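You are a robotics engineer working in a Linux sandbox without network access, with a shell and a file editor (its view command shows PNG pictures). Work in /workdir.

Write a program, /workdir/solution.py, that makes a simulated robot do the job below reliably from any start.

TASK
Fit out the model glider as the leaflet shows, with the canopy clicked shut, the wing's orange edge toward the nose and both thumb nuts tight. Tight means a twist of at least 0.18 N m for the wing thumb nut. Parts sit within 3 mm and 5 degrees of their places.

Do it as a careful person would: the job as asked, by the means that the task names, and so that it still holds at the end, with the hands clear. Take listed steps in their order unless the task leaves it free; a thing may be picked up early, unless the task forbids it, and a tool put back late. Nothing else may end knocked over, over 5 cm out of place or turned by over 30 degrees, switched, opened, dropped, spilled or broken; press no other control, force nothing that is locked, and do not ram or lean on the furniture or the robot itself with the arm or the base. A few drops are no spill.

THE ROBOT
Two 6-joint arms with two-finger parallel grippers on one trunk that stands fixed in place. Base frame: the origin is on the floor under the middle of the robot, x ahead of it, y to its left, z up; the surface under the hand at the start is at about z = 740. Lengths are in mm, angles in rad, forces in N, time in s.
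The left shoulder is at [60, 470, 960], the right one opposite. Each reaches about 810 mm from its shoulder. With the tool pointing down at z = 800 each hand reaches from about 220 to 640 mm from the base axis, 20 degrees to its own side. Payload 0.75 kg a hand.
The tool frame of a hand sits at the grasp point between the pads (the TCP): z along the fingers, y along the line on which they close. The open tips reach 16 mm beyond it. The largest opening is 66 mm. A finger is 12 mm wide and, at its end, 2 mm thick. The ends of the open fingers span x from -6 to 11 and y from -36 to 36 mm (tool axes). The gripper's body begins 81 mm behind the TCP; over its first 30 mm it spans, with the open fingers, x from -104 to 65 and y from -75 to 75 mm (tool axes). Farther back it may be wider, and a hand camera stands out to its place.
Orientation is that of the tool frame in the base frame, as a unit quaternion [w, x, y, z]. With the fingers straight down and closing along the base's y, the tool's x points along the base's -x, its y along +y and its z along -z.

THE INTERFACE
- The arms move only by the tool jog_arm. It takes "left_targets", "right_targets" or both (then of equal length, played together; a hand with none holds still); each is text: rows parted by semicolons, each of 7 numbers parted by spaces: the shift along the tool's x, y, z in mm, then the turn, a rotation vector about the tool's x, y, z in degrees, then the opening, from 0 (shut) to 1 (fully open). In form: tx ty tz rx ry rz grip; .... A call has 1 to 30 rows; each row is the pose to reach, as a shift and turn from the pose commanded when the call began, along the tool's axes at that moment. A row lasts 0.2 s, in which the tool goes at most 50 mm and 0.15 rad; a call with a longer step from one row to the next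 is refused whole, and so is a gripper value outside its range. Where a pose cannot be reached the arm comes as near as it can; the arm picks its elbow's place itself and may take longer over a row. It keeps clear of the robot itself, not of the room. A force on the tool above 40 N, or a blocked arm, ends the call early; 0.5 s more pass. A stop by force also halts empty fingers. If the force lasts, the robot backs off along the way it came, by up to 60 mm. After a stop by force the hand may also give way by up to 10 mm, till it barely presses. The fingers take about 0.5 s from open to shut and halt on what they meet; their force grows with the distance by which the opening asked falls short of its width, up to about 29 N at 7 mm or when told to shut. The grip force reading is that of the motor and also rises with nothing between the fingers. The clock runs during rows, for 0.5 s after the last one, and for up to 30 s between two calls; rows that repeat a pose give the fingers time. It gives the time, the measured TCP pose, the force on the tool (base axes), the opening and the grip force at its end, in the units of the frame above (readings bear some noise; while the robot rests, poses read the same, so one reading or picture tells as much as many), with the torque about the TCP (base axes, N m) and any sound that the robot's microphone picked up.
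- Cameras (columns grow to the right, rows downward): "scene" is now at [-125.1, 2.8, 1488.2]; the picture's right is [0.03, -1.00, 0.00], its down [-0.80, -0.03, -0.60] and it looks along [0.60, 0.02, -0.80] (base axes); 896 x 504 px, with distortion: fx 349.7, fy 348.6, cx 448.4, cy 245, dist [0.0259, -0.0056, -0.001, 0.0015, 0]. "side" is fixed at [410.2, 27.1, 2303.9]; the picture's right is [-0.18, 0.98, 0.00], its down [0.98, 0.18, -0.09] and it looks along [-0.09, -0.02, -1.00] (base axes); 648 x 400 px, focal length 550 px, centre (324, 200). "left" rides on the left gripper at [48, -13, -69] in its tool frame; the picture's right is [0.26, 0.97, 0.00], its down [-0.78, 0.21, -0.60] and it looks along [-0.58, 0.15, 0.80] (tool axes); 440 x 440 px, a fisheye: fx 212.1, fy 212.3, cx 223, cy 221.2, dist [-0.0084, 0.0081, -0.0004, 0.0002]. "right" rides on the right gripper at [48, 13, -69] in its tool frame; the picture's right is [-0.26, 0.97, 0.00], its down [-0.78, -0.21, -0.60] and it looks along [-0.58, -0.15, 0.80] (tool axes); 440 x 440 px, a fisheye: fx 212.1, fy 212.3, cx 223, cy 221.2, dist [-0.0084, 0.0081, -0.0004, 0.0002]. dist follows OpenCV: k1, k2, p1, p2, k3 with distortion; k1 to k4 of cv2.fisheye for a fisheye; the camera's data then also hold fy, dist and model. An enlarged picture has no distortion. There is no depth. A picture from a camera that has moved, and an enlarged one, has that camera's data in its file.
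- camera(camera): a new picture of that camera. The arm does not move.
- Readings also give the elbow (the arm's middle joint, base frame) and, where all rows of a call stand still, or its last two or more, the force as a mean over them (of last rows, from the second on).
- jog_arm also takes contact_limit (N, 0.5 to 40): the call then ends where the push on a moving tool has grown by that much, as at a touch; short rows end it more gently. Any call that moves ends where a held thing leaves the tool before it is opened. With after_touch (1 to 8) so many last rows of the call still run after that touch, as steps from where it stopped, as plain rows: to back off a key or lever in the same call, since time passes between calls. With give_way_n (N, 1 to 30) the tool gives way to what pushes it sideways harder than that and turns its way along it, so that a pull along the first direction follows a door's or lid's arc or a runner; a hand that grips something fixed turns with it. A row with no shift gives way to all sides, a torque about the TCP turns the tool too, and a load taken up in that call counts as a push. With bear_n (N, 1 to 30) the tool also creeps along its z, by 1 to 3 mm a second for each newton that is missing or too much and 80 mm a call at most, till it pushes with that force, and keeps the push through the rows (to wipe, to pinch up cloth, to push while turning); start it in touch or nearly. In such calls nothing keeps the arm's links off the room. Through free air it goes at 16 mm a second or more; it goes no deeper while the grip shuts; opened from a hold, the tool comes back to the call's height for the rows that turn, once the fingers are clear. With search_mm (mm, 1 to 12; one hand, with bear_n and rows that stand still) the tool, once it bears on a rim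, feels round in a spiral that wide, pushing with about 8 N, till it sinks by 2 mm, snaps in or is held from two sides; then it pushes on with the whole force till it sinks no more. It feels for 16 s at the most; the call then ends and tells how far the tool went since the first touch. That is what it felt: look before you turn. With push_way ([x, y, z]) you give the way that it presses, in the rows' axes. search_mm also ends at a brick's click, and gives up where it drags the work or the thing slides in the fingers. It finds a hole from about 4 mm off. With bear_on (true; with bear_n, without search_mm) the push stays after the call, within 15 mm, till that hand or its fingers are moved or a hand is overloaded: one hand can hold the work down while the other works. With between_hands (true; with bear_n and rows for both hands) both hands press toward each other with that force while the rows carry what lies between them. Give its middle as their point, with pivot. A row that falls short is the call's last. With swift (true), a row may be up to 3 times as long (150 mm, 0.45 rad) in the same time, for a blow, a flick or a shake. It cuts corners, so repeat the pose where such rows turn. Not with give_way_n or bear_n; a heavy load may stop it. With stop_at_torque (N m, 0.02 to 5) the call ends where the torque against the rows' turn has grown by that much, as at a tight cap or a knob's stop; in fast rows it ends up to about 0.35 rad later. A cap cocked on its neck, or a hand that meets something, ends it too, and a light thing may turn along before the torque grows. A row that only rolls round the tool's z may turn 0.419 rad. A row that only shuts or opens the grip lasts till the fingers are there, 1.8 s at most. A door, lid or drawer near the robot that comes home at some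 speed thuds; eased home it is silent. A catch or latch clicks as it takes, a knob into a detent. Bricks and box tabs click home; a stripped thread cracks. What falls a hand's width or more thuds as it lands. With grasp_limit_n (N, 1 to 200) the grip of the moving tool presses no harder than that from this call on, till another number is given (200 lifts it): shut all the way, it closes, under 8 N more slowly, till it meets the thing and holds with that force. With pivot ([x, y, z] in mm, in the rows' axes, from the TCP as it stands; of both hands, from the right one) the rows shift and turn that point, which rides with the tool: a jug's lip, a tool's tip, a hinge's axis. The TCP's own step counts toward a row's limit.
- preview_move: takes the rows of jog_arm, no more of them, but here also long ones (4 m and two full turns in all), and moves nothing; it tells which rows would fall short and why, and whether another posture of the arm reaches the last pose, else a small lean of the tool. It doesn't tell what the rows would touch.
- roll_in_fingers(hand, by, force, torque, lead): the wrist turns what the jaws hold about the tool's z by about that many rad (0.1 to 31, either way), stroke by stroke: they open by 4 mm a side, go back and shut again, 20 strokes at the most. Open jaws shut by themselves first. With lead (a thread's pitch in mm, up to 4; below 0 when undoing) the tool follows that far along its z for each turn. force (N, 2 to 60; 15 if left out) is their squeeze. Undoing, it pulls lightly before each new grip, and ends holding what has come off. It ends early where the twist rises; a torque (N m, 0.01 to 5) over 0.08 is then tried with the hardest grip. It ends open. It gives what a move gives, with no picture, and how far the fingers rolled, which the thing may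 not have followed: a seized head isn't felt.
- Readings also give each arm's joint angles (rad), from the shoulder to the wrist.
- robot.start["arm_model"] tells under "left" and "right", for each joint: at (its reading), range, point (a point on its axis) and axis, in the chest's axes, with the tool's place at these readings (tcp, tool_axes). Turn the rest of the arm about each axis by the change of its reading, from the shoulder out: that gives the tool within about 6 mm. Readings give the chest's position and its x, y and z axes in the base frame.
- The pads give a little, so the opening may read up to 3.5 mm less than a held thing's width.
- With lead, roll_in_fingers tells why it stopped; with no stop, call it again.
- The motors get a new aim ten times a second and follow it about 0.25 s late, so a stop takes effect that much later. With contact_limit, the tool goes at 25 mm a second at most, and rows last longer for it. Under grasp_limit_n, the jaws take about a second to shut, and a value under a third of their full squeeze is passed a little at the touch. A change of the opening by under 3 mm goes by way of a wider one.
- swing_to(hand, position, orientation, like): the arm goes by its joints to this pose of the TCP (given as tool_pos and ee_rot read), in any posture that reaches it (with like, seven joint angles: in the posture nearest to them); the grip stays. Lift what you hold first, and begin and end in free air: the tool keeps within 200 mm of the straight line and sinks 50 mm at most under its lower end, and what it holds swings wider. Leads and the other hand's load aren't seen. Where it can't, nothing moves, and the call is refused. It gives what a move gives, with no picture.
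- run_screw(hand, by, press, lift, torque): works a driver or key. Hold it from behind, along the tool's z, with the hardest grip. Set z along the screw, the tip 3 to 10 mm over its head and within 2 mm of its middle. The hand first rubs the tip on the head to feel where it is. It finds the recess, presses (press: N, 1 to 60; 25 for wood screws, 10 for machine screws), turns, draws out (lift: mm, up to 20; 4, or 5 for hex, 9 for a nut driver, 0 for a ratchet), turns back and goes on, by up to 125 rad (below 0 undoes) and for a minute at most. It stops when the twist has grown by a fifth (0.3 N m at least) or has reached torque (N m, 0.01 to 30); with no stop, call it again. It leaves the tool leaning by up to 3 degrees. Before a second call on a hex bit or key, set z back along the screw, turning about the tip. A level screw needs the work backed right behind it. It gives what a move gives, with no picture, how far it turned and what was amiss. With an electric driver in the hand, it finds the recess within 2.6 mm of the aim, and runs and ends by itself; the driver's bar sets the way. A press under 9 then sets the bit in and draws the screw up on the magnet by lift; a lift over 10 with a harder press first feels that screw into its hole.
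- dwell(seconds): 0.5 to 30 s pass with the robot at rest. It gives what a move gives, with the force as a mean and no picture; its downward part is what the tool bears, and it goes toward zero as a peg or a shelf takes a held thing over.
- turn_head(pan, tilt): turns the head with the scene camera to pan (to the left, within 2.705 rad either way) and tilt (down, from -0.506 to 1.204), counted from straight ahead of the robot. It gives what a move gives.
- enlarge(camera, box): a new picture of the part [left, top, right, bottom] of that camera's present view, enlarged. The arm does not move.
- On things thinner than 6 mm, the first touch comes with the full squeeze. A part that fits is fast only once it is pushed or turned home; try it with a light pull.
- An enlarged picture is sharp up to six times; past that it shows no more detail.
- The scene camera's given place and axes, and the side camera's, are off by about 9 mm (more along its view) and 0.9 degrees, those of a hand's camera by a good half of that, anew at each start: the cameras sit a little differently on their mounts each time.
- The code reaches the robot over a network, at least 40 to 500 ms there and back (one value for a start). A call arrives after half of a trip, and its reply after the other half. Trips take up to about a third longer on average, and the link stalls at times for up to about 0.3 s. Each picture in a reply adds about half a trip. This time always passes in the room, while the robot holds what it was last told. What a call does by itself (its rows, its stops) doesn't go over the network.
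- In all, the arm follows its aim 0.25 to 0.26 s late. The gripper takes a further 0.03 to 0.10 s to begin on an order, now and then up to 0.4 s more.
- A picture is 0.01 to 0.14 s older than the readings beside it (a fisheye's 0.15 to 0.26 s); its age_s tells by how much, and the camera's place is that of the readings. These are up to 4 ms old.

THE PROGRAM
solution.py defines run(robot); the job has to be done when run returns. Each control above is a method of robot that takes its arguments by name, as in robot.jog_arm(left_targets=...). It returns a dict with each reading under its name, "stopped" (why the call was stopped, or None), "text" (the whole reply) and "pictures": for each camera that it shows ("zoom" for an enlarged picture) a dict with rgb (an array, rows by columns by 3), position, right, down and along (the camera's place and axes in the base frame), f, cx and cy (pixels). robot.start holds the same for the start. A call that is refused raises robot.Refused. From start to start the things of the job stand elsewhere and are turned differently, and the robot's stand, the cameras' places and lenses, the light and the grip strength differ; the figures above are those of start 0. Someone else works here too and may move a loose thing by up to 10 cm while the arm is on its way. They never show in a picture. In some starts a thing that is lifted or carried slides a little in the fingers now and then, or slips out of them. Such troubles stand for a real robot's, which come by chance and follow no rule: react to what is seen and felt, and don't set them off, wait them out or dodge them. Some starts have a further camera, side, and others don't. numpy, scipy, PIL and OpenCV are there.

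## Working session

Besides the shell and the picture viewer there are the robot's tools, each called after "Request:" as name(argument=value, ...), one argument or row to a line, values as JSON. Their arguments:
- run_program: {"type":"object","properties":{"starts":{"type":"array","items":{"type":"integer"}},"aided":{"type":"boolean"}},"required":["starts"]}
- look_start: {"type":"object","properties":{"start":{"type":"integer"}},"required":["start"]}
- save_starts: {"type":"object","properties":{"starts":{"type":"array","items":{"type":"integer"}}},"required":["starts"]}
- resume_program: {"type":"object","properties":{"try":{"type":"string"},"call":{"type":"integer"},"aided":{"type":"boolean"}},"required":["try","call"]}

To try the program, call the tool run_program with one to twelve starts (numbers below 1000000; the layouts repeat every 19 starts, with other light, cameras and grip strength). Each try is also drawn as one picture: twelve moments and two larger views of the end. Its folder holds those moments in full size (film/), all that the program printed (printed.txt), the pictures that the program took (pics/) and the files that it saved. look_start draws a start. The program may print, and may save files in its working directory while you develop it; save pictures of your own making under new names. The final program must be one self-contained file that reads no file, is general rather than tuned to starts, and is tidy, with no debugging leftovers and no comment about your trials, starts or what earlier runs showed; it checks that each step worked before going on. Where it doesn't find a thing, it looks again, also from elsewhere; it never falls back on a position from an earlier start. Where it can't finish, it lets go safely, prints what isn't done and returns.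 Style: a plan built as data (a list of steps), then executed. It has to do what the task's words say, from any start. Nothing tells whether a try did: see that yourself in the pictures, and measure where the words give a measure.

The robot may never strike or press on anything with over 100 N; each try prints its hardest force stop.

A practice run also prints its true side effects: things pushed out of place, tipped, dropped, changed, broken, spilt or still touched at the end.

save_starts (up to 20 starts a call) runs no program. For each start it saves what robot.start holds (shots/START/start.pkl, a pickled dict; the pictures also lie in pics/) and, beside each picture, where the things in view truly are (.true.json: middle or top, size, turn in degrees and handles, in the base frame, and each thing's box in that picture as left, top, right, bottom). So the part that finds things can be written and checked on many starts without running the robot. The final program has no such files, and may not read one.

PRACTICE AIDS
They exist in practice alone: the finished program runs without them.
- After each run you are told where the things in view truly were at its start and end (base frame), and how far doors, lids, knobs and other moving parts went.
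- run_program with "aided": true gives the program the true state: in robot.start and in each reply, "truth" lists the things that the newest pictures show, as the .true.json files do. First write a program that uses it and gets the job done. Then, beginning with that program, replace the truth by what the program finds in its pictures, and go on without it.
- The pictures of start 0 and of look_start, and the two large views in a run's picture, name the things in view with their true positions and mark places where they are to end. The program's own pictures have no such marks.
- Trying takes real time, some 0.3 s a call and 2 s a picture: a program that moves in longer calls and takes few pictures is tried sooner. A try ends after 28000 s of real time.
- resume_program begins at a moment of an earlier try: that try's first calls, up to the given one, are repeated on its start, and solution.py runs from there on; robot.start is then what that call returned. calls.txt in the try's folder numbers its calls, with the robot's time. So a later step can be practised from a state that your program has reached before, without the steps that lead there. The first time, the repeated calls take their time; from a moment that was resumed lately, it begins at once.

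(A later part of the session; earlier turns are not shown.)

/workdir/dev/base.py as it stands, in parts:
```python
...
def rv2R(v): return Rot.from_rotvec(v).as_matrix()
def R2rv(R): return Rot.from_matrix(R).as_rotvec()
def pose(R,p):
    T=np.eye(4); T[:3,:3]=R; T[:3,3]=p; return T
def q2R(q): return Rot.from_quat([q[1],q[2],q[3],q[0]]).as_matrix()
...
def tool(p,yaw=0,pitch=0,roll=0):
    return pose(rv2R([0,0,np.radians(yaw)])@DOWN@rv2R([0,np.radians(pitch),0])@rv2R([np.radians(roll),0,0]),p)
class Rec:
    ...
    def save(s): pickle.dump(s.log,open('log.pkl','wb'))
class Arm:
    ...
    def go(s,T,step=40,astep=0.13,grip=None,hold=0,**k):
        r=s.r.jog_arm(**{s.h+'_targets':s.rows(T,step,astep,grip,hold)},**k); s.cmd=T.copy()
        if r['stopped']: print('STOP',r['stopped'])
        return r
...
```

```bash
cd /workdir; ls runs/*; cat runs/003_start0/printed.txt
```

```text
runs/002_start0:
calls.txt
film
film.png
pics
printed.txt
solution.py

runs/003_start0:
calls.txt
film
film.png
log.pkl
pics
printed.txt
solution.py
/workdir/runs/003_start0 2
left [405.  60. 950.] [ 0.6   1.2  -0.4   0.    0.23 -0.23] [0.867, 0.684, 0.0, 0.904, 0.003, 1.557, 0.864] [-9.6, 13.7, -4.0]
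1.61 times; it has an f, cx and cy of its own (440, 440, 3) 342.3
left [405.  60. 890.] [ 1.6   0.2   4.7  -0.57 -0.34 -0.11] [0.867, 0.703, 0.0, 1.052, 0.003, 1.374, 0.866] [1.6, -2.0, 4.0]
1.61 times; it has an f, cx and cy of its own (440, 440, 3) 342.3
left [405.  60. 890.] [1.8  0.9  1.2  0.16 0.   0.4 ] [0.867, 0.716, 0.0, 1.045, -0.002, 1.382, -0.696] [-0.5, 1.6, 0.6]
1.61 times; it has an f, cx and cy of its own (440, 440, 3) 342.3
left [405. 110. 880.] [-1.1  -2.1  -6.2   0.38  0.75  0.03] [0.705, 0.469, 0.0, 1.581, 0.34, 0.901, -1.049] [9.9, -8.7, -3.1]
1.61 times; it has an f, cx and cy of its own (440, 440, 3) 342.3
left [405. -30. 900.] [ 1.5  15.8   1.9  -2.51  0.24 -0.16] [0.941, 1.108, 0.0, 0.258, 0.03, 1.742, -0.63] [-2.9, 5.1, 1.4]
1.61 times; it has an f, cx and cy of its own (440, 440, 3) 342.3
left [405.  40. 900.] [ -3.1   14.6  -16.3   -1.86   0.59  -0.69] [0.871, 0.714, 0.0, 1.073, 0.03, 1.337, 1.637] [9.1, -10.8, -1.7]
1.61 times; it has an f, cx and cy of its own (440, 440, 3) 342.3
0 1 [401.9  55.3 883.7] [ -4.1   15.3  -16.3   -1.75   0.64  -0.69] [5.6, -7.5, -2.0]
0 1 [402.1  56.  884.1] [ -4.9   16.   -15.9   -1.58   0.83  -0.59] [0.6, -1.9, -3.0]
0 1 [402.5  56.2 884.3] [ -5.5   16.2  -15.7   -1.65   0.68  -0.59] [2.4, -2.6, -3.0]
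0 1 [403.2  56.2 885.7] [ -5.8   16.2  -14.3   -1.65   0.68  -0.44] [-4.1, 4.6, -3.4]
0 1 [404.6  56.7 886.8] [ -5.4   16.7  -13.2   -1.75   0.64  -0.33] [-2.5, 1.4, -2.0]
0 1 [405.8  56.5 888. ] [ -5.2   16.5  -12.    -1.92   0.44  -0.33] [-5.5, 5.9, -2.9]
0 1 [407.1  57.4 888.7] [ -4.9   17.4  -11.3   -1.92   0.44  -0.18] [-6.4, 6.4, -1.6]
0 1 [408.5  56.8 890.5] [-4.5  16.8  -9.5  -2.03  0.4  -0.18] [-8.2, 7.9, -1.7]
0 -1 [408.5  57.  890.9] [-3.5  17.   -9.1  -2.03  0.4  -0.18] [-6.9, 7.1, -1.6]
0 -1 [408.8  56.7 891. ] [-2.2  16.7  -9.   -2.09  0.25 -0.18] [-0.8, 0.0, -0.5]
0 -1 [408.8  56.6 891. ] [-1.2  16.6  -9.   -2.09  0.25 -0.18] [-0.7, -0.3, -1.2]
0 -1 [409.2  56.2 891. ] [ 0.2  16.2  -9.   -2.3   0.16 -0.18] [6.1, -6.1, 1.6]
0 -1 [408.7  56.6 889.8] [  0.7   16.6  -10.2   -2.2    0.21  -0.18] [8.3, -9.2, 1.5]
0 -1 [408.   57.5 887.9] [  1.    17.5  -12.1   -2.03   0.4   -0.18] [9.4, -9.4, 0.3]
0 -1 [406.8  58.9 884.8] [  0.8   18.9  -15.2   -1.86   0.59  -0.18] [11.1, -12.5, -1.1]
0 -1 [406.7  58.9 884.9] [  1.7   18.9  -15.1   -1.86   0.59  -0.18] [10.0, -10.8, -1.1]
0 -1 [406.1  59.8 884.2] [  2.1   19.8  -15.8   -1.75   0.64  -0.08] [12.0, -13.0, -1.6]
0 -1 [405.7  59.8 883.7] [  2.7   19.8  -16.3   -1.75   0.64  -0.08] [12.0, -12.1, -1.6]
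0 -1 [403.9  59.6 884.1] [  1.9   19.6  -15.9   -1.75   0.64  -0.08] [11.1, -12.6, -1.8]
0 -1 [402.8  59.4 884.8] [  1.8   19.4  -15.2   -1.75   0.64  -0.08] [11.8, -12.3, -0.6]
0 -1 [402.5  59.3 884.9] [  2.5   19.3  -15.1   -1.75   0.64   0.03] [10.8, -10.9, -1.6]
0 -1 [400.7  59.1 885.1] [  1.7   19.1  -14.9   -1.75   0.64   0.03] [11.2, -11.8, -0.5]
0 -1 [400.   59.6 886. ] [  2.    19.6  -14.    -1.75   0.64  -0.08] [11.9, -12.9, -1.2]
0 -1 [399.4  59.4 885.3] [  2.4   19.4  -14.7   -1.86   0.59   0.03] [11.9, -12.2, -0.3]
0 1 [398.8  60.1 885.6] [  0.8   20.1  -14.4   -1.71   0.53   0.03] [3.3, -3.4, -2.4]
0 1 [398.5  60.3 885.8] [ -0.5   20.3  -14.2   -1.65   0.68  -0.08] [-0.2, 1.7, -3.0]
0 1 [398.8  59.9 886.5] [ -1.2   19.9  -13.5   -1.71   0.53  -0.08] [-3.9, 4.7, -3.0]
0 1 [399.2  59.3 887.8] [ -1.8   19.3  -12.2   -1.86   0.59  -0.08] [-4.5, 6.5, -2.8]
0 1 [399.3  59.2 888. ] [ -2.7   19.2  -12.    -1.86   0.59  -0.08] [-4.2, 3.8, -2.0]
0 1 [399.8  58.9 889.3] [ -3.2   18.9  -10.7   -1.92   0.44  -0.08] [-6.7, 5.9, -1.6]
0 1 [401.1  57.4 892.7] [-2.9  17.4  -7.3  -2.19  0.21 -0.08] [-7.4, 8.8, -1.5]
0 1 [401.2  57.3 892.8] [-3.8  17.3  -7.2  -2.19  0.21 -0.08] [-6.9, 7.5, -0.2]
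1 1 [401.4  57.2 892.9] [-3.6  16.2  -7.1  -2.2   0.21 -0.18] [-2.7, 2.5, 0.5]
1 1 [402.   57.3 893. ] [-3.   15.3  -7.   -2.3   0.16 -0.18] [0.6, -2.1, 1.5]
1 1 [402.5  57.7 892.8] [-2.50e+00  1.47e+01 -7.20e+00 -2.36e+00  1.00e-02 -3.30e-01] [3.6, -6.2, 0.8]
1 1 [402.1  59.5 890.3] [-2.9  15.5  -9.7  -2.09  0.25 -0.33] [7.2, -8.9, 0.3]
1 1 [402.7  60.5 889.3] [ -2.3   15.5  -10.7   -2.09   0.25  -0.33] [7.5, -9.6, -0.2]
1 1 [402.2  61.2 887.2] [ -2.8   15.2  -12.8   -1.88   0.34  -0.33] [8.0, -11.5, -0.7]
1 1 [402.2  61.3 887.2] [ -2.8   14.3  -12.8   -1.88   0.34  -0.33] [7.6, -11.0, 0.2]
1 1 [401.2  63.7 884.4] [ -3.8   15.7  -15.6   -1.71   0.53  -0.18] [10.9, -12.8, -1.2]
1 -1 [401.3  63.9 884.5] [ -3.7   16.9  -15.5   -1.71   0.53  -0.18] [6.9, -10.0, -2.2]
1 -1 [401.   64.2 884.7] [ -4.    18.2  -15.3   -1.65   0.68  -0.18] [-0.8, 0.1, -3.5]
1 -1 [401.2  64.5 885.1] [ -3.8   19.5  -14.9   -1.65   0.68  -0.18] [-2.2, 1.4, -4.1]
1 -1 [402.3  63.  888.3] [ -2.7   19.   -11.7   -1.82   0.49  -0.18] [-5.8, 6.1, -2.3]
1 -1 [402.5  62.9 888.8] [ -2.5   19.9  -11.2   -1.88   0.34  -0.18] [-5.6, 7.8, -2.2]
1 -1 [403.9  61.2 892.5] [-1.1  19.2  -7.5  -2.19  0.21 -0.33] [-7.7, 10.2, -1.4]
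1 -1 [404.5  60.9 893.7] [-0.5  19.9  -6.3  -2.2   0.21 -0.18] [-7.1, 11.1, -1.7]
1 -1 [405.   60.  895.2] [ 0.   20.   -4.8  -2.41  0.12 -0.18] [-8.7, 11.0, -1.1]
1 -1 [405.5  59.3 895.1] [ 5.00e-01  2.03e+01 -4.90e+00 -2.36e+00  1.00e-02 -1.80e-01] [-9.7, 11.8, -1.0]
1 -1 [405.8  58.9 894.9] [ 8.00e-01  2.09e+01 -5.10e+00 -2.36e+00  1.00e-02 -8.00e-02] [-8.9, 11.4, -1.2]
1 -1 [406.5  57.9 894.8] [ 1.50e+00  2.09e+01 -5.20e+00 -2.36e+00  1.00e-02 -8.00e-02] [-8.4, 11.1, -0.9]
1 -1 [405.7  56.5 895.6] [ 7.00e-01  2.05e+01 -4.40e+00 -2.36e+00  1.00e-02 -8.00e-02] [-8.8, 11.2, -1.1]
1 -1 [406.2  55.2 894.9] [ 1.20e+00  2.02e+01 -5.10e+00 -2.36e+00  1.00e-02 -8.00e-02] [-9.3, 11.3, -1.0]
1 -1 [405.8  54.1 894.6] [ 8.00e-01  2.01e+01 -5.40e+00 -2.36e+00  1.00e-02 -8.00e-02] [-9.6, 12.3, -0.8]
1 -1 [405.3  54.  894.7] [ 3.00e-01  2.10e+01 -5.30e+00 -2.36e+00  1.00e-02 -8.00e-02] [-8.6, 11.4, -0.9]
1 -1 [405.7  52.7 894.3] [ 7.00e-01  2.07e+01 -5.70e+00 -2.36e+00  1.00e-02 -8.00e-02] [-9.1, 12.7, -1.8]
1 1 [405.7  52.6 894.4] [ 7.00e-01  1.96e+01 -5.60e+00 -2.36e+00  1.00e-02 -8.00e-02] [-7.5, 9.4, 0.4]
1 1 [405.8  52.3 894.4] [ 8.00e-01  1.83e+01 -5.60e+00 -2.36e+00  1.00e-02 -8.00e-02] [-3.6, 4.3, 0.6]
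1 1 [405.9  52.2 893.3] [ 0.9  17.2  -6.7  -2.47 -0.03 -0.08] [4.0, -5.6, 1.5]
1 1 [405.8  52.3 893.2] [ 0.8  16.3  -6.8  -2.47 -0.03 -0.08] [3.0, -2.5, 1.0]
1 1 [405.7  52.3 893. ] [ 0.7  15.3  -7.   -2.47 -0.03 -0.08] [4.0, -4.9, 2.0]
1 1 [405.7  52.4 893. ] [ 0.7  14.4  -7.   -2.47 -0.03 -0.08] [4.4, -5.9, 1.7]
1 1 [404.1  54.2 889.1] [ -0.9   15.2  -10.9   -2.09   0.25  -0.08] [7.5, -10.2, 1.3]
1 1 [403.5  55.1 887.3] [ -1.5   15.1  -12.7   -1.88   0.34  -0.08] [8.3, -10.4, -0.6]
2 1 [402.6  56.2 885.5] [ -2.4   16.2  -15.5   -1.81   0.49  -0.08] [7.8, -11.2, -1.3]
2 1 [402.4  56.5 885.8] [ -2.6   16.5  -16.2   -1.71   0.53  -0.08] [8.2, -9.4, -1.9]
2 1 [401.9  57.  885.8] [ -3.1   17.   -17.2   -1.54   0.73  -0.08] [2.0, -3.2, -4.4]
2 1 [401.7  57.3 886.1] [ -3.3   17.3  -17.9   -1.44   0.77  -0.08] [-2.0, 2.0, -3.9]
2 1 [401.9  57.4 887.5] [ -3.1   17.4  -17.5   -1.37   0.92  -0.08] [-3.4, 2.1, -3.9]
2 1 [401.8  57.6 887.8] [ -3.2   17.6  -18.2   -1.37   0.92  -0.08] [-0.1, 0.7, -4.5]
2 1 [401.4  58.  888.4] [ -3.6   18.   -18.6   -1.27   0.96  -0.08] [0.6, -2.5, -3.6]
2 1 [401.1  58.4 888.8] [ -3.9   18.4  -19.2   -1.21   1.11  -0.08] [1.2, -1.9, -4.8]
2 -1 [401.8  57.7 889.6] [ -3.2   17.7  -17.4   -1.48   0.88  -0.08] [5.8, -8.1, -2.1]
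2 -1 [401.9  57.7 889.9] [ -3.1   17.7  -16.1   -1.44   0.77  -0.08] [5.2, -5.1, -2.8]
2 -1 [402.2  57.4 890.1] [ -2.8   17.4  -14.9   -1.54   0.73  -0.08] [5.2, -6.7, -2.7]
2 -1 [402.8  56.9 890.2] [ -2.2   16.9  -13.8   -1.71   0.53  -0.08] [4.5, -5.1, -1.2]
2 -1 [403.1  56.6 890.3] [ -1.9   16.6  -12.7   -1.81   0.49  -0.08] [4.4, -4.6, -1.2]
2 -1 [403.5  56.  890.3] [ -1.5   16.   -11.7   -1.98   0.3   -0.08] [6.7, -9.4, -0.7]
2 -1 [403.5  56.  890.3] [ -1.5   16.   -10.7   -1.98   0.3   -0.08] [3.2, -3.9, -0.2]
2 -1 [403.9  55.6 890.1] [-1.1  15.6  -9.9  -2.19  0.21 -0.08] [7.2, -9.6, 0.6]
2 -1 [404.   56.  889.5] [-1.   16.   -9.5  -2.09  0.25 -0.08] [6.7, -9.6, -0.3]
2 -1 [404.2  55.8 889.5] [-0.8  15.8  -8.5  -2.19  0.21 -0.08] [5.4, -6.3, 0.1]
2 -1 [404.5  55.6 889.1] [-5.00e-01  1.56e+01 -7.90e+00 -2.36e+00  1.00e-02 -8.00e-02] [6.4, -7.3, 0.3]
2 -1 [404.3  55.4 888.6] [-7.00e-01  1.54e+01 -7.40e+00 -2.36e+00  1.00e-02 -8.00e-02] [4.9, -6.9, 1.0]
2 -1 [404.5  55.2 888.4] [-0.5  15.2  -6.6  -2.47 -0.03 -0.08] [4.5, -6.7, 1.9]
2 -1 [404.4  55.5 887.6] [-6.00e-01  1.55e+01 -6.40e+00 -2.36e+00  1.00e-02 -8.00e-02] [5.4, -6.1, 2.5]
2 -1 [404.3  56.  886.1] [-7.00e-01  1.60e+01 -6.90e+00 -2.36e+00  1.00e-02 -8.00e-02] [3.4, -6.0, 1.6]
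2 -1 [404.4  55.9 886.1] [-6.00e-01  1.59e+01 -5.90e+00 -2.36e+00  1.00e-02 -8.00e-02] [1.6, -1.8, 1.2]
2 1 [404.3  56.  886. ] [-7.00e-01  1.60e+01 -7.00e+00 -2.36e+00  1.00e-02 -8.00e-02] [-0.4, 0.0, 0.8]
2 1 [404.3  56.  886. ] [-7.00e-01  1.60e+01 -8.00e+00 -2.36e+00  1.00e-02 -8.00e-02] [2.4, -3.8, -0.1]
2 1 [404.   56.5 885.9] [-1.   16.5  -9.1  -2.3   0.16 -0.08] [2.4, -3.3, 0.4]
2 1 [403.8  56.7 885.9] [ -1.2   16.7  -10.1   -2.3    0.16  -0.08] [3.5, -6.5, -0.2]
2 1 [403.3  57.2 886. ] [ -1.7   17.2  -11.    -1.98   0.3   -0.08] [0.6, -2.2, -0.4]
2 1 [403.   57.6 886.1] [ -2.    17.6  -11.9   -1.88   0.34  -0.08] [1.0, -2.0, -1.2]
2 1 [403.   57.7 886.2] [ -2.    17.7  -12.8   -1.88   0.34  -0.08] [-0.1, -0.7, -2.6]
2 1 [402.2  58.4 886.4] [ -2.8   18.4  -13.6   -1.71   0.53  -0.08] [0.9, -0.5, -2.0]
right [ 405. -200.  900.] [ 0.3  -2.1   2.5   0.11  0.34  0.11] [0.656, 0.361, 0.0, 1.611, 0.007, 1.173, 0.653] [-6.9, -6.4, 0.2]
1.61 times; it has an f, cx and cy of its own (440, 440, 3) 342.3
right [ 405. -200.  900.] [ 0.6   0.6   1.6   0.49 -0.   -0.4 ] [0.661, 0.363, 0.0, 1.613, 0.007, 1.161, -0.908] [1.1, 1.0, 0.8]
1.61 times; it has an f, cx and cy of its own (440, 440, 3) 342.3
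right [405. -60. 900.] [-1.9  -0.7   0.7   0.    0.32  0.08] [0.871, 0.7, 0.0, 1.04, 0.003, 1.405, -0.703] [-9.3, -12.2, -0.8]
1.61 times; it has an f, cx and cy of its own (440, 440, 3) 342.3
right [405. -60. 900.] [0.   1.   1.2  0.11 0.   0.46] [0.871, 0.707, 0.0, 1.025, 0.002, 1.408, 0.86] [0.8, 0.1, 1.1]
1.61 times; it has an f, cx and cy of its own (440, 440, 3) 342.3
[('start', 0), ('turn_head', 1.24), ('jog_arm', 3.02), ('jog_arm', 2.99), ('camera', 3.05), ('enlarge', 1.88), ('enlarge', 1.67), ('jog_arm', 3.19), ('camera', 1.69), ('enlarge', 1.34), ('jog_arm', 1.58), ('camera', 2.52), ('enlarge', 1.39), ('jog_arm', 4.01), ('camera', 1.65), ('enlarge', 1.28), ('jog_arm', 1.63), ('camera', 2.53), ('enlarge', 1.62), ('jog_arm', 2.03), ('camera', 1.38), ('enlarge', 1.06), ('jog_arm', 5.04), ('camera', 2.7), ('enlarge', 1.42), ('jog_arm', 1.24), ('jog_arm', 1.03), ('jog_arm', 1.37), ('jog_arm', 1.25), ('jog_arm', 1.03)] 221.8623583316803
```

```bash
cd /workdir; cat > dev/mont.py <<'E'
import sys, cv2, numpy as np
def mont(ims,cols,out=None,size=None):
    if size: ims=[cv2.resize(i,None,fx=size/max(i.shape[:2]),fy=size/max(i.shape[:2]),interpolation=cv2.INTER_AREA) for i in ims]
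    h=max(i.shape[0] for i in ims); w=max(i.shape[1] for i in ims)
    rows=-(-len(ims)//cols); M=np.zeros((rows*h,cols*w,3),np.uint8)
    for k,i in enumerate(ims): M[k//cols*h:k//cols*h+i.shape[0],k%cols*w:k%cols*w+i.shape[1]]=i
    if out: cv2.imwrite(out,M)
    return M
if __name__=='__main__':
    ims=[]
    for f in sys.argv[4:]:
        i=cv2.imread(f); cv2.putText(i,f.split('/')[-1][:-4],(3,14),0,0.5,(0,255,255),1); ims.append(i)
    mont(ims,int(sys.argv[2]),sys.argv[1],int(sys.argv[3]) or None)
E
cd runs/003_start0/pics; ls *.png | tr '\n' ' '; python3 /workdir/dev/mont.py /workdir/w/m.png 3 0 008_left.png 011_left.png 014_left.png 009_zoom.png 012_zoom.png 015_zoom.png 017_left.png 023_left.png 018_zoom.png
```

```text
000_left.png 000_right.png 000_scene.png 000_side.png 005_scene.png 006_zoom.png 007_zoom.png 009_left.png 010_zoom.png 013_left.png 014_zoom.png 016_left.png 017_zoom.png 020_left.png 021_zoom.png 023_left.png 024_zoom.png 027_left.png 028_zoom.png 143_right.png 144_zoom.png 147_right.png 148_zoom.png 150_right.png 151_zoom.png 153_right.png 155_zoom.png [ WARN:0@0.013] global loadsave.cpp:275 findDecoder imread_('008_left.png'): can't open/read file: check file path/integrity
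[ WARN:0@0.013] global loadsave.cpp:275 findDecoder imread_('011_left.png'): can't open/read file: check file path/integrity
[ WARN:0@0.013] global loadsave.cpp:275 findDecoder imread_('014_left.png'): can't open/read file: check file path/integrity
[ WARN:0@0.013] global loadsave.cpp:275 findDecoder imread_('009_zoom.png'): can't open/read file: check file path/integrity
[ WARN:0@0.013] global loadsave.cpp:275 findDecoder imread_('012_zoom.png'): can't open/read file: check file path/integrity
[ WARN:0@0.013] global loadsave.cpp:275 findDecoder imread_('015_zoom.png'): can't open/read file: check file path/integrity
[ WARN:0@0.013] global loadsave.cpp:275 findDecoder imread_('017_left.png'): can't open/read file: check file path/integrity
[ WARN:0@0.023] global loadsave.cpp:275 findDecoder imread_('018_zoom.png'): can't open/read file: check file path/integrity
Traceback (most recent call last):
  File "/workdir/dev/mont.py", line 13, in <module>
    mont(ims,int(sys.argv[2]),sys.argv[1],int(sys.argv[3]) or None)
    ~~~~^^^^^^^^^^^^^^^^^^^^^^^^^^^^^^^^^^^^^^^^^^^^^^^^^^^^^^^^^^^
  File "/workdir/dev/mont.py", line 4, in mont
    h=max(i.shape[0] for i in ims); w=max(i.shape[1] for i in ims)
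  File "/workdir/dev/mont.py", line 4, in <genexpr>
    h=max(i.shape[0] for i in ims); w=max(i.shape[1] for i in ims)
          ^^^^^^^
AttributeError: 'NoneType' object has no attribute 'shape'
```

View /workdir/w/m.png

```text
The path /workdir/w/m.png does not exist. Please provide a valid path.
```

```bash
cd /workdir/runs/003_start0/pics; python3 /workdir/dev/mont.py /workdir/w/m.png 3 0 009_left.png 013_left.png 016_left.png 010_zoom.png 014_zoom.png 017_zoom.png 143_right.png 147_right.png 148_zoom.png
```

```text
(no output)
```

View /workdir/w/m.png

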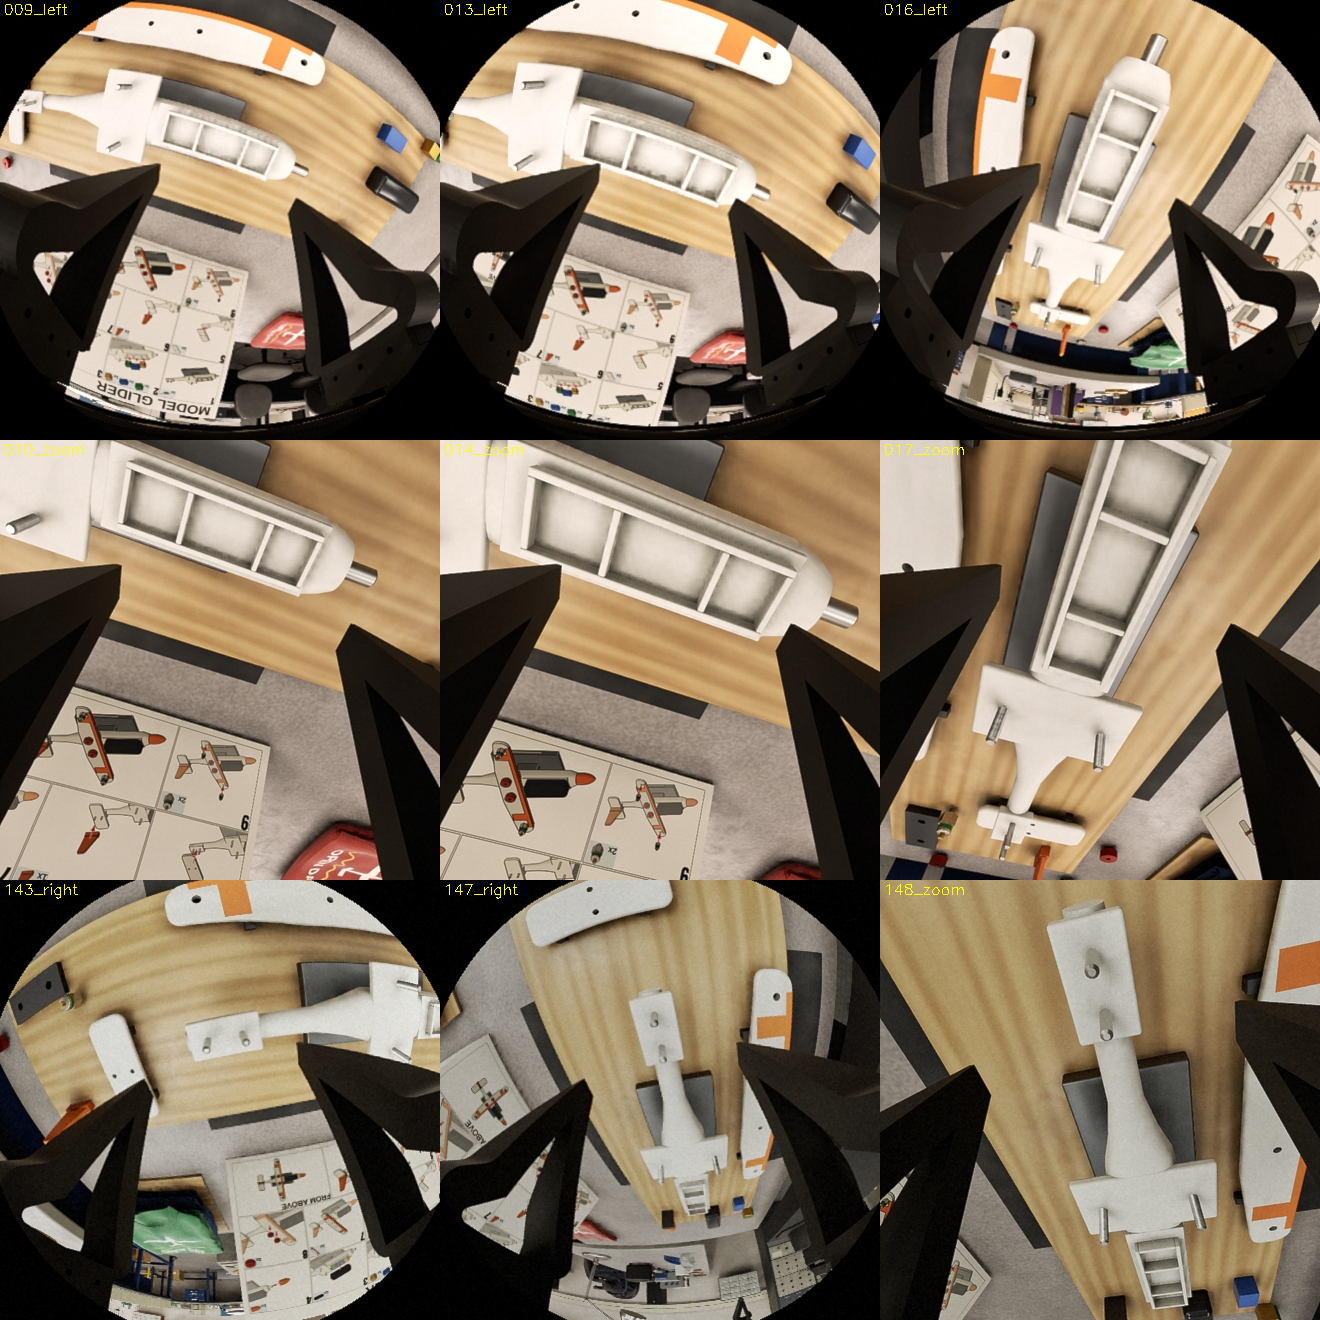

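```bash
cd /workdir; cat > dev/kin0.py <<'E'
import numpy as np
from base import *
UP=np.hypot(300,59.55); OFF=np.arctan2(59.55,300); FORE=300.; HAND=199.7
def Rz(a): c,s=np.cos(a),np.sin(a); return np.array([[c,-s,0],[s,c,0],[0,0,1.]])
def Ry(a): c,s=np.cos(a),np.sin(a); return np.array([[c,0,s],[0,1.,0],[-s,0,c]])
def fk(q,h,jac=False):
    s=-1 if h=='left' else 1
    S=np.array([60,-470.*s,960]); R0=Rz(s*q[0]); R1=R0@Ry(q[1]); E=S+R1@[59.55,0,300]; R2=R1@Ry(q[2]); W=E+R2[:,2]*FORE
    R3=R2@Rz(s*q[3]); R4=R3@Ry(q[4]); R5=R4@Rz(s*q[5]); P=W+R5[:,2]*HAND
    T=pose(R5,P)
    if not jac: return T
    ax=np.array([s*R0[:,2],R1[:,1],R2[:,1],s*R2[:,2],R4[:,1],s*R5[:,2]]); pt=np.array([S,S,E,W,W,W])
    return T,np.vstack([np.cross(ax,P-pt).T,ax.T])
def ik(T,h,q):
    q=np.array(q,float)
    for i in range(30):
        M,J=fk(q,h,True); e=np.r_[T[:3,3]-M[:3,3],R2rv(T[:3,:3]@M[:3,:3].T)]
        d=np.linalg.solve(J,e); q+=d*min(1,0.2/(abs(d).max()+1e-12))
        if abs(d).max()<1e-8: break
    return q
def q6(r,h): return np.delete(np.array(r[h+'_joint angles']),2)
def rd(r,h): return pose(q2R(r[h+'_ee_rot']),r[h+'_tool_pos'])
def qfine(r,h):
    q=q6(r,h); M,J=fk(q,h,True); T=rd(r,h); e=np.r_[T[:3,3]-M[:3,3],R2rv(T[:3,:3]@M[:3,:3].T)]
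    w=np.r_[[1/0.05]*3,[1/0.0007]*3]
    return q+np.linalg.lstsq(np.vstack([J*w[:,None],np.eye(6)/0.0004]),np.r_[e*w,np.zeros(6)],rcond=None)[0]
E
cat > w/a1.py <<'E'
import sys; sys.path.insert(0,'/workdir/dev')
from kin0 import *
np.set_printoptions(precision=2,suppress=True,linewidth=200)
log=pickle.load(open('/workdir/runs/003_start0/log.pkl','rb'))
for h in('left','right'):
    E=[]
    for n,k,r,t in log:
        if h+'_tool_pos' in r:
            M=fk(q6(r,h),h); T=rd(r,h); E.append(np.r_[T[:3,3]-M[:3,3],1000*R2rv(T[:3,:3]@M[:3,:3].T)])
    print(h,np.mean(E,0),np.std(E,0))
for h in('left','right'):
  cmd=rd(log[0][2],h); i=0
  for n,k,r,t in log:
    if n=='jog_arm' and h+'_targets' in k:
        v=np.array(k[h+'_targets'].split(';')[-1].split(),float); cmd=cmd@pose(rv2R(np.radians(v[3:6])),v[:3])
        q=qfine(r,h); i+=1
        if h=='left' and i==6:
            print(r['text'][:300]); break
        qc=ik(cmd,h,q); M,J=fk(q,h,True); tau=J.T@np.r_[np.array(r[h+'_wrist_force'])/1000,r[h+'_wrist_torque']]
        print(h,(qc-q)*1000,tau)
for n,k,r,t in log:
    if n=='jog_arm' and ('short' in r['text'] or 'reach' in r['text']): print([x for x in r['text'].split('\n') if 'short' in x or 'reach' in x],r['stopped'], [a for a in r])
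E
python3 w/a1.py
```

```text
left [-0.05 -0.03 -0.07  0.59 -0.55  0.38] [0.26 0.28 0.31 1.01 1.15 1.11]
right [ 0.18 -0.1   0.04 -0.35 -0.8  -0.69] [0.16 0.16 0.18 0.97 0.7  0.96]
left [ 4.21 -4.06 -9.51 -8.89  8.33 10.01] [ 0.16  0.05 -2.24  0.16 -1.4   0.12]
left [ 3.53 -0.1  -1.04 -3.2  -1.9   7.36] [-0.72  2.22  4.52 -0.23  3.23 -0.09]
left [ 3.58  9.61 -1.36 -2.85  2.76  5.49] [-0.   -2.23 -1.76  0.09 -0.43  0.04]
left [ 3.14 -1.41  6.58  1.57 -5.77 -3.69] [-0.46 -0.09  0.34 -0.12  0.43  0.11]
left [ -4.28 -17.9    9.13   0.02  -3.81  -6.65] [-0.63  0.52 -3.24  0.17 -2.35  0.06]
t: 19.1
left_tool_pos: [406.5, -14.2, 901.9]
left_ee_rot: [0.014, 0.708, 0.706, -0.017]
left_wrist_force: [-2.9, 5.1, 1.4]
left_wrist_torque: [-0.01, 0.07, -0.11]
left_finger_gap: 66.0
left_grip_force: 0.0
left_joint angles: [0.941, 1.108, 0.0, 0.258, 0.03, 1.742, -0.63]
left_elbow: [234.1, 232.1, 1
right [-10.3   -5.7   -2.52  -9.9   10.39 -14.35] [ 0.02 -0.24 -2.63  0.03 -1.59  0.06]
right [  7.16   3.98   2.79  -6.88 -10.86  11.24] [-0.24  0.56  3.02 -0.27  1.98 -0.12]
right [ 2.94  2.71  1.42 -7.47  1.12  0.65] [-0.01 -0.43 -0.68 -0.05 -0.29  0.06]
right [-0.44  5.8  -8.08 -3.72 -0.71  3.01] [-0.28  1.28  4.02 -0.12  3.01 -0.1 ]
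right [-0.28 -1.29  6.45 -2.3  -3.91 10.49] [-0.18 -0.55 -0.4  -0.21 -0.05 -0.11]
['left hand out of reach, approached as far as the arm can: row 4 (row 4: the arm is stretched; short by 18.0 mm and 0.052 rad)'] None ['stopped', 'text', 't', 'left_tool_pos', 'left_ee_rot', 'left_wrist_force', 'left_wrist_torque', 'left_finger_gap', 'left_grip_force', 'left_joint angles', 'left_elbow', 'left hand out of reach, approached as far as the arm can', 'right_tool_pos', 'right_ee_rot', 'right_wrist_force', 'right_wrist_torque', 'right_finger_gap', 'right_grip_force', 'right_joint angles', 'right_elbow', "left joints allow a turn about the tool's z of", 'chest position', 'chest axes', 'head pan, tilt', 'pictures']
```

```bash
cd /workdir; cat > dev/e2.py <<'E'
def run(robot):
    r=Rec(robot); A={h:Arm(r,h) for h in('left','right')}
    rng=np.random.default_rng(0)
    data=[]
    def play(Q,tag):
        k={}
        for h in A:
            inv=np.linalg.inv(A[h].cmd); rows=[]
            for q in Q[h]:
                D=inv@fk(q,h); rows.append(' '.join('%.4f'%x for x in(*D[:3,3],*np.degrees(R2rv(D[:3,:3])),1)))
            k[h+'_targets']=';'.join(rows); A[h].cmd=fk(Q[h][-1],h)
        x=r.jog_arm(**k)
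        data.append((tag,{h:np.array(Q[h]) for h in A},{h:qfine(x,h) for h in A},x))
    try:
        for h in A: A[h].cmd=fk(qfine(r.last,h),h)
        A['left'].go(tool([380,250,900],-30,0),hold=1)
        A['right'].go(tool([520,-40,900],40,30),hold=1)
        q0={h:ik(A[h].cmd,h,q6(r.last,h)) for h in A}
        print(q0)
        o=0
        for d in [3]*8+[-3]*16+[3]*8:
            o+=d; play({h:[q0[h]+o*1e-3] for h in A},'stair')
        for amp in ([20,16,13,10,8,6,4,2],[14,12,10,8,7,6,5,4,3,2],[16,12,8,4]):
            for i in range(6):
                t={h:q0[h]+rng.uniform(-.01,.01,6) for h in A}
                play({h:[t[h]+(-1)**j*a*1e-3 for j,a in enumerate(amp)]+[t[h]] for h in A},'dith%d'%len(amp))
        for i in range(8):
            t={h:q0[h]+rng.uniform(-.01,.01,6) for h in A}
            play({h:[t[h]-a*1e-3 for a in(30,30,20,12,6,3,0)] for h in A},'uni')
        r.dwell(seconds=3); data.append(('dwell',data[-1][1],{h:qfine(r.last,h) for h in A},r.last))
    finally:
        r.save(); pickle.dump(data,open('data.pkl','wb'))
        print(sum(x[3] for x in r.log))
E
cat dev/base.py <(grep -v "^from base" dev/kin0.py) dev/e2.py > solution.py
```

```text
(no output)
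```

Request:
run_program(
  starts=[0,5],
)

```text
start 0: the program crashed; ended at 4 s after 3 calls; force stops 0; side effects: none; picture: runs/004_start0/film.png
truly, at the start (base frame, mm): glider fuselage middle [405.0, -37.0, 801.0], turned -90.0 degrees; nose ballast middle [270.0, 368.0, 764.0], turned -4.0 degrees; model battery middle [305.0, 275.0, 764.0], turned -90.0 degrees; flight logger middle [257.0, 415.0, 752.0], turned -2.0 degrees; glider wing middle [295.0, -45.0, 766.0], turned 0.0 degrees; wingtip sensor middle [537.0, -527.0, 748.0], turned -58.0 degrees; wingtip sensor middle [338.0, -345.0, 770.0], turned 101.0 degrees; tailplane middle [435.0, -315.0, 766.0], turned -90.0 degrees; tail fin middle [470.0, -418.0, 789.0], turned -90.0 degrees; glider nose middle [485.0, 303.0, 786.0], turned 89.0 degrees; canopy middle [372.0, 337.0, 768.0], turned 92.0 degrees; wing thumb nut middle [328.0, -530.0, 747.0], turned -116.0 degrees; wing thumb nut middle [561.0, -388.0, 747.0], turned 29.0 degrees; glider kit board middle [395.0, -45.0, 771.0], turned -90.0 degrees; glider leaflet middle [726.0, -30.0, 873.0], turned -92.0 degrees
truly, at the end (base frame, mm): glider fuselage middle [405.0, -37.0, 801.0], turned -90.0 degrees; nose ballast middle [270.0, 368.0, 764.0], turned -4.0 degrees; model battery middle [305.0, 275.0, 764.0], turned -90.0 degrees; flight logger middle [257.0, 415.0, 752.0], turned -2.0 degrees; glider wing middle [295.0, -45.0, 766.0], turned 0.0 degrees; wingtip sensor middle [537.0, -527.0, 748.0], turned -58.0 degrees; wingtip sensor middle [338.0, -345.0, 770.0], turned 101.0 degrees; tailplane middle [435.0, -315.0, 766.0], turned -90.0 degrees; tail fin middle [470.0, -418.0, 789.0], turned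 -90.0 degrees; glider nose middle [485.0, 303.0, 786.0], turned 89.0 degrees; canopy middle [372.0, 337.0, 768.0], turned 92.0 degrees; wing thumb nut middle [328.0, -530.0, 747.0], turned -116.0 degrees; wing thumb nut middle [561.0, -388.0, 747.0], turned 29.0 degrees; glider kit board middle [395.0, -45.0, 771.0], turned -90.0 degrees; glider leaflet middle [726.0, -30.0, 873.0], turned -92.0 degrees
{'left': array([ 6.02287346e-01,  2.18420798e-01,  1.83890578e+00, -4.35274596e-18,
        1.08426608e+00,  7.86885705e-02]), 'right': array([0.76632017, 1.11155844, 0.276     , 0.05580636, 2.13944304,
       0.27636731])}
5.949011564254761
Traceback (most recent call last):
  File "solution.py", line 83, in run
    o+=d; play({h:[q0[h]+o*1e-3] for h in A},'stair')
          ~~~~^^^^^^^^^^^^^^^^^^^^^^^^^^^^^^^^^^^^^^^
  File "solution.py", line 73, in play
    x=r.jog_arm(**k)
  File "solution.py", line 17, in g
    t=time.time(); r=f(**k); s.log.append((n,k,r,time.time()-t)); s.last.update(r); return r
                     ~^^^^^
Refused: row 1 steps farther than a row can; nothing moved

start 5: the program crashed; ended at 5 s after 3 calls; force stops 0; side effects: none; picture: runs/004_start5/film.png
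truly, at the start (base frame, mm): glider fuselage middle [505.0, -37.0, 801.0], turned -90.0 degrees; nose ballast middle [473.0, 383.0, 764.0], turned 12.0 degrees; model battery middle [594.0, 400.0, 759.0], turned 130.0 degrees; flight logger middle [412.0, 309.0, 764.0], turned -112.0 degrees; glider wing middle [395.0, -45.0, 766.0], turned 0.0 degrees; wingtip sensor middle [363.0, -288.0, 770.0], turned 145.0 degrees; wingtip sensor middle [657.0, -373.0, 758.0], turned 156.0 degrees; tailplane middle [535.0, -315.0, 766.0], turned -90.0 degrees; tail fin middle [570.0, -418.0, 789.0], turned -90.0 degrees; glider nose middle [585.0, 303.0, 785.0], turned 88.0 degrees; canopy middle [490.0, 275.0, 768.0], turned -90.0 degrees; wing thumb nut middle [437.0, -503.0, 747.0], turned -138.0 degrees; wing thumb nut middle [622.0, -190.0, 759.0], turned -106.0 degrees; glider kit board middle [495.0, -45.0, 771.0], turned -90.0 degrees
truly, at the end (base frame, mm): glider fuselage middle [505.0, -37.0, 801.0], turned -90.0 degrees; nose ballast middle [473.0, 383.0, 764.0], turned 12.0 degrees; model battery middle [594.0, 400.0, 759.0], turned 130.0 degrees; flight logger middle [412.0, 309.0, 764.0], turned -112.0 degrees; glider wing middle [395.0, -45.0, 766.0], turned 0.0 degrees; wingtip sensor middle [363.0, -288.0, 770.0], turned 145.0 degrees; wingtip sensor middle [657.0, -373.0, 758.0], turned 156.0 degrees; tailplane middle [535.0, -315.0, 766.0], turned -90.0 degrees; tail fin middle [570.0, -418.0, 789.0], turned -90.0 degrees; glider nose middle [585.0, 303.0, 785.0], turned 88.0 degrees; canopy middle [490.0, 275.0, 768.0], turned -90.0 degrees; wing thumb nut middle [437.0, -503.0, 747.0], turned -138.0 degrees; wing thumb nut middle [622.0, -190.0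, 759.0], turned -106.0 degrees; glider kit board middle [495.0, -45.0, 771.0], turned -90.0 degrees; glider leaflet middle [820.0, -27.0, 873.0], turned -95.0 degrees
{'left': array([ 6.02287346e-01,  2.18420798e-01,  1.83890578e+00, -2.23825936e-18,
        1.08426608e+00,  7.86885705e-02]), 'right': array([0.75923086, 1.08563437, 0.29      , 0.0528312 , 2.15498714,
       0.26423998])}
6.862614393234253
Traceback (most recent call last):
  File "solution.py", line 83, in run
    o+=d; play({h:[q0[h]+o*1e-3] for h in A},'stair')
          ~~~~^^^^^^^^^^^^^^^^^^^^^^^^^^^^^^^^^^^^^^^
  File "solution.py", line 73, in play
    x=r.jog_arm(**k)
  File "solution.py", line 17, in g
    t=time.time(); r=f(**k); s.log.append((n,k,r,time.time()-t)); s.last.update(r); return r
                     ~^^^^^
Refused: row 1 steps farther than a row can; nothing moved
```

```bash
cd /workdir; ls runs; cat > w/a2.py <<'E'
import sys,glob; sys.path.insert(0,'/workdir/dev')
from kin0 import *
np.set_printoptions(precision=1,suppress=True,linewidth=200,floatmode='fixed')
for f in sorted(glob.glob('/workdir/runs/00[45]*/data.pkl')):
    d=pickle.load(open(f,'rb')); print(f)
    for tag,Q,q,x in d:
        if tag=='stair' and 'start0' in f: print(tag,*[(Q[h][-1]-q[h])*1000 for h in Q])
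    for t in ('dith8','dith10','dith4','uni','dwell'):
        for h in ('left','right'):
            E=np.array([(Q[h][-1]-q[h])*1000 for tag,Q,q,x in d if tag==t]); print(t,h,E.mean(0),E.std(0))
E
python3 w/a2.py
```

```text
002_start0
003_start0
004_start0
004_start5
/workdir/runs/004_start0/data.pkl
dith8 left nan nan
dith8 right nan nan
dith10 left nan nan
dith10 right nan nan
dith4 left nan nan
dith4 right nan nan
uni left nan nan
uni right nan nan
dwell left nan nan
dwell right nan nan
/workdir/runs/004_start5/data.pkl
dith8 left nan nan
dith8 right nan nan
dith10 left nan nan
dith10 right nan nan
dith4 left nan nan
dith4 right nan nan
uni left nan nan
uni right nan nan
dwell left nan nan
dwell right nan nan/workdir/w/a2.py:10: RuntimeWarning: Mean of empty slice.
  E=np.array([(Q[h][-1]-q[h])*1000 for tag,Q,q,x in d if tag==t]); print(t,h,E.mean(0),E.std(0))
numpy/_core/_methods.py:144: RuntimeWarning: invalid value encountered in scalar divide
  ret = ret.dtype.type(ret / rcount)
numpy/_core/_methods.py:222: RuntimeWarning: Degrees of freedom <= 0 for slice
  ret = _var(a, axis=axis, dtype=dtype, out=out, ddof=ddof,
numpy/_core/_methods.py:180: RuntimeWarning: invalid value encountered in divide
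  arrmean = um.true_divide(arrmean, div, out=arrmean,
numpy/_core/_methods.py:214: RuntimeWarning: invalid value encountered in scalar divide
  ret = ret.dtype.type(ret / rcount)
```

```bash
cd /workdir; sed -i 's/tool(\[520,-40,900\],40,30)/tool([520,-40,900],40,-30)/' dev/e2.py; cat dev/base.py <(grep -v "^from base" dev/kin0.py) dev/e2.py > solution.py
```

```text
(no output)
```

Request:
run_program(
  starts=[0,5],
)

```text
start 0: the program crashed; ended at 33 s after 35 calls; force stops 0; side effects: none; picture: runs/005_start0/film.png
truly, at the start (base frame, mm): glider fuselage middle [405.0, -37.0, 801.0], turned -90.0 degrees; nose ballast middle [270.0, 368.0, 764.0], turned -4.0 degrees; model battery middle [305.0, 275.0, 764.0], turned -90.0 degrees; flight logger middle [257.0, 415.0, 752.0], turned -2.0 degrees; glider wing middle [295.0, -45.0, 766.0], turned 0.0 degrees; wingtip sensor middle [537.0, -527.0, 748.0], turned -58.0 degrees; wingtip sensor middle [338.0, -345.0, 770.0], turned 101.0 degrees; tailplane middle [435.0, -315.0, 766.0], turned -90.0 degrees; tail fin middle [470.0, -418.0, 789.0], turned -90.0 degrees; glider nose middle [485.0, 303.0, 786.0], turned 89.0 degrees; canopy middle [372.0, 337.0, 768.0], turned 92.0 degrees; wing thumb nut middle [328.0, -530.0, 747.0], turned -116.0 degrees; wing thumb nut middle [561.0, -388.0, 747.0], turned 29.0 degrees; glider kit board middle [395.0, -45.0, 771.0], turned -90.0 degrees; glider leaflet middle [726.0, -30.0, 873.0], turned -92.0 degrees
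truly, at the end (base frame, mm): glider fuselage middle [405.0, -37.0, 801.0], turned -90.0 degrees; nose ballast middle [270.0, 368.0, 764.0], turned -4.0 degrees; model battery middle [305.0, 275.0, 764.0], turned -90.0 degrees; flight logger middle [257.0, 415.0, 752.0], turned -2.0 degrees; glider wing middle [295.0, -45.0, 766.0], turned 0.0 degrees; wingtip sensor middle [537.0, -527.0, 748.0], turned -58.0 degrees; wingtip sensor middle [338.0, -345.0, 770.0], turned 101.0 degrees; tailplane middle [435.0, -315.0, 766.0], turned -90.0 degrees; tail fin middle [470.0, -418.0, 789.0], turned -90.0 degrees; glider nose middle [485.0, 303.0, 786.0], turned 89.0 degrees; canopy middle [372.0, 337.0, 768.0], turned 92.0 degrees; wing thumb nut middle [328.0, -530.0, 747.0], turned -116.0 degrees; wing thumb nut middle [561.0, -388.0, 747.0], turned 29.0 degrees; glider kit board middle [395.0, -45.0, 771.0], turned -90.0 degrees; glider leaflet middle [726.0, -30.0, 873.0], turned -92.0 degrees
{'left': array([ 6.02287346e-01,  2.18420798e-01,  1.83890578e+00, -4.35274596e-18,
        1.08426608e+00,  7.86885705e-02]), 'right': array([ 0.76179099,  0.70608447,  1.1232065 , -0.04478926,  0.79008212,
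        0.08668192])}
59.4793221950531
Traceback (most recent call last):
  File "solution.py", line 87, in run
    play({h:[t[h]+(-1)**j*a*1e-3 for j,a in enumerate(amp)]+[t[h]] for h in A},'dith%d'%len(amp))
    ~~~~^^^^^^^^^^^^^^^^^^^^^^^^^^^^^^^^^^^^^^^^^^^^^^^^^^^^^^^^^^^^^^^^^^^^^^^^^^^^^^^^^^^^^^^^^
  File "solution.py", line 73, in play
    x=r.jog_arm(**k)
  File "solution.py", line 17, in g
    t=time.time(); r=f(**k); s.log.append((n,k,r,time.time()-t)); s.last.update(r); return r
                     ~^^^^^
Refused: row 2 steps farther than a row can; nothing moved

start 5: the program crashed; ended at 40 s after 35 calls; force stops 0; side effects: none; picture: runs/005_start5/film.png
truly, at the start (base frame, mm): glider fuselage middle [505.0, -37.0, 801.0], turned -90.0 degrees; nose ballast middle [473.0, 383.0, 764.0], turned 12.0 degrees; model battery middle [594.0, 400.0, 759.0], turned 130.0 degrees; flight logger middle [412.0, 309.0, 764.0], turned -112.0 degrees; glider wing middle [395.0, -45.0, 766.0], turned 0.0 degrees; wingtip sensor middle [363.0, -288.0, 770.0], turned 145.0 degrees; wingtip sensor middle [657.0, -373.0, 758.0], turned 156.0 degrees; tailplane middle [535.0, -315.0, 766.0], turned -90.0 degrees; tail fin middle [570.0, -418.0, 789.0], turned -90.0 degrees; glider nose middle [585.0, 303.0, 785.0], turned 88.0 degrees; canopy middle [490.0, 275.0, 768.0], turned -90.0 degrees; wing thumb nut middle [437.0, -503.0, 747.0], turned -138.0 degrees; wing thumb nut middle [622.0, -190.0, 759.0], turned -106.0 degrees; glider kit board middle [495.0, -45.0, 771.0], turned -90.0 degrees
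truly, at the end (base frame, mm): glider fuselage middle [505.0, -37.0, 801.0], turned -90.0 degrees; nose ballast middle [473.0, 383.0, 764.0], turned 12.0 degrees; model battery middle [594.0, 400.0, 759.0], turned 130.0 degrees; flight logger middle [412.0, 309.0, 764.0], turned -112.0 degrees; glider wing middle [395.0, -45.0, 766.0], turned 0.0 degrees; wingtip sensor middle [363.0, -288.0, 770.0], turned 145.0 degrees; wingtip sensor middle [657.0, -373.0, 758.0], turned 156.0 degrees; tailplane middle [535.0, -315.0, 766.0], turned -90.0 degrees; tail fin middle [570.0, -418.0, 789.0], turned -90.0 degrees; glider nose middle [585.0, 303.0, 785.0], turned 88.0 degrees; canopy middle [490.0, 275.0, 768.0], turned -90.0 degrees; wing thumb nut middle [437.0, -503.0, 747.0], turned -138.0 degrees; wing thumb nut middle [622.0, -190.0, 759.0], turned -106.0 degrees; glider kit board middle [495.0, -45.0, 771.0], turned -90.0 degrees; glider leaflet middle [820.0, -27.0, 873.0], turned -95.0 degrees
{'left': array([6.02287346e-01, 2.18420798e-01, 1.83890578e+00, 1.58817112e-17,
       1.08426608e+00, 7.86885705e-02]), 'right': array([ 0.76179099,  0.70608447,  1.1232065 , -0.04478926,  0.79008212,
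        0.08668192])}
64.27948689460754
Traceback (most recent call last):
  File "solution.py", line 87, in run
    play({h:[t[h]+(-1)**j*a*1e-3 for j,a in enumerate(amp)]+[t[h]] for h in A},'dith%d'%len(amp))
    ~~~~^^^^^^^^^^^^^^^^^^^^^^^^^^^^^^^^^^^^^^^^^^^^^^^^^^^^^^^^^^^^^^^^^^^^^^^^^^^^^^^^^^^^^^^^^
  File "solution.py", line 73, in play
    x=r.jog_arm(**k)
  File "solution.py", line 17, in g
    t=time.time(); r=f(**k); s.log.append((n,k,r,time.time()-t)); s.last.update(r); return r
                     ~^^^^^
Refused: row 2 steps farther than a row can; nothing moved
```

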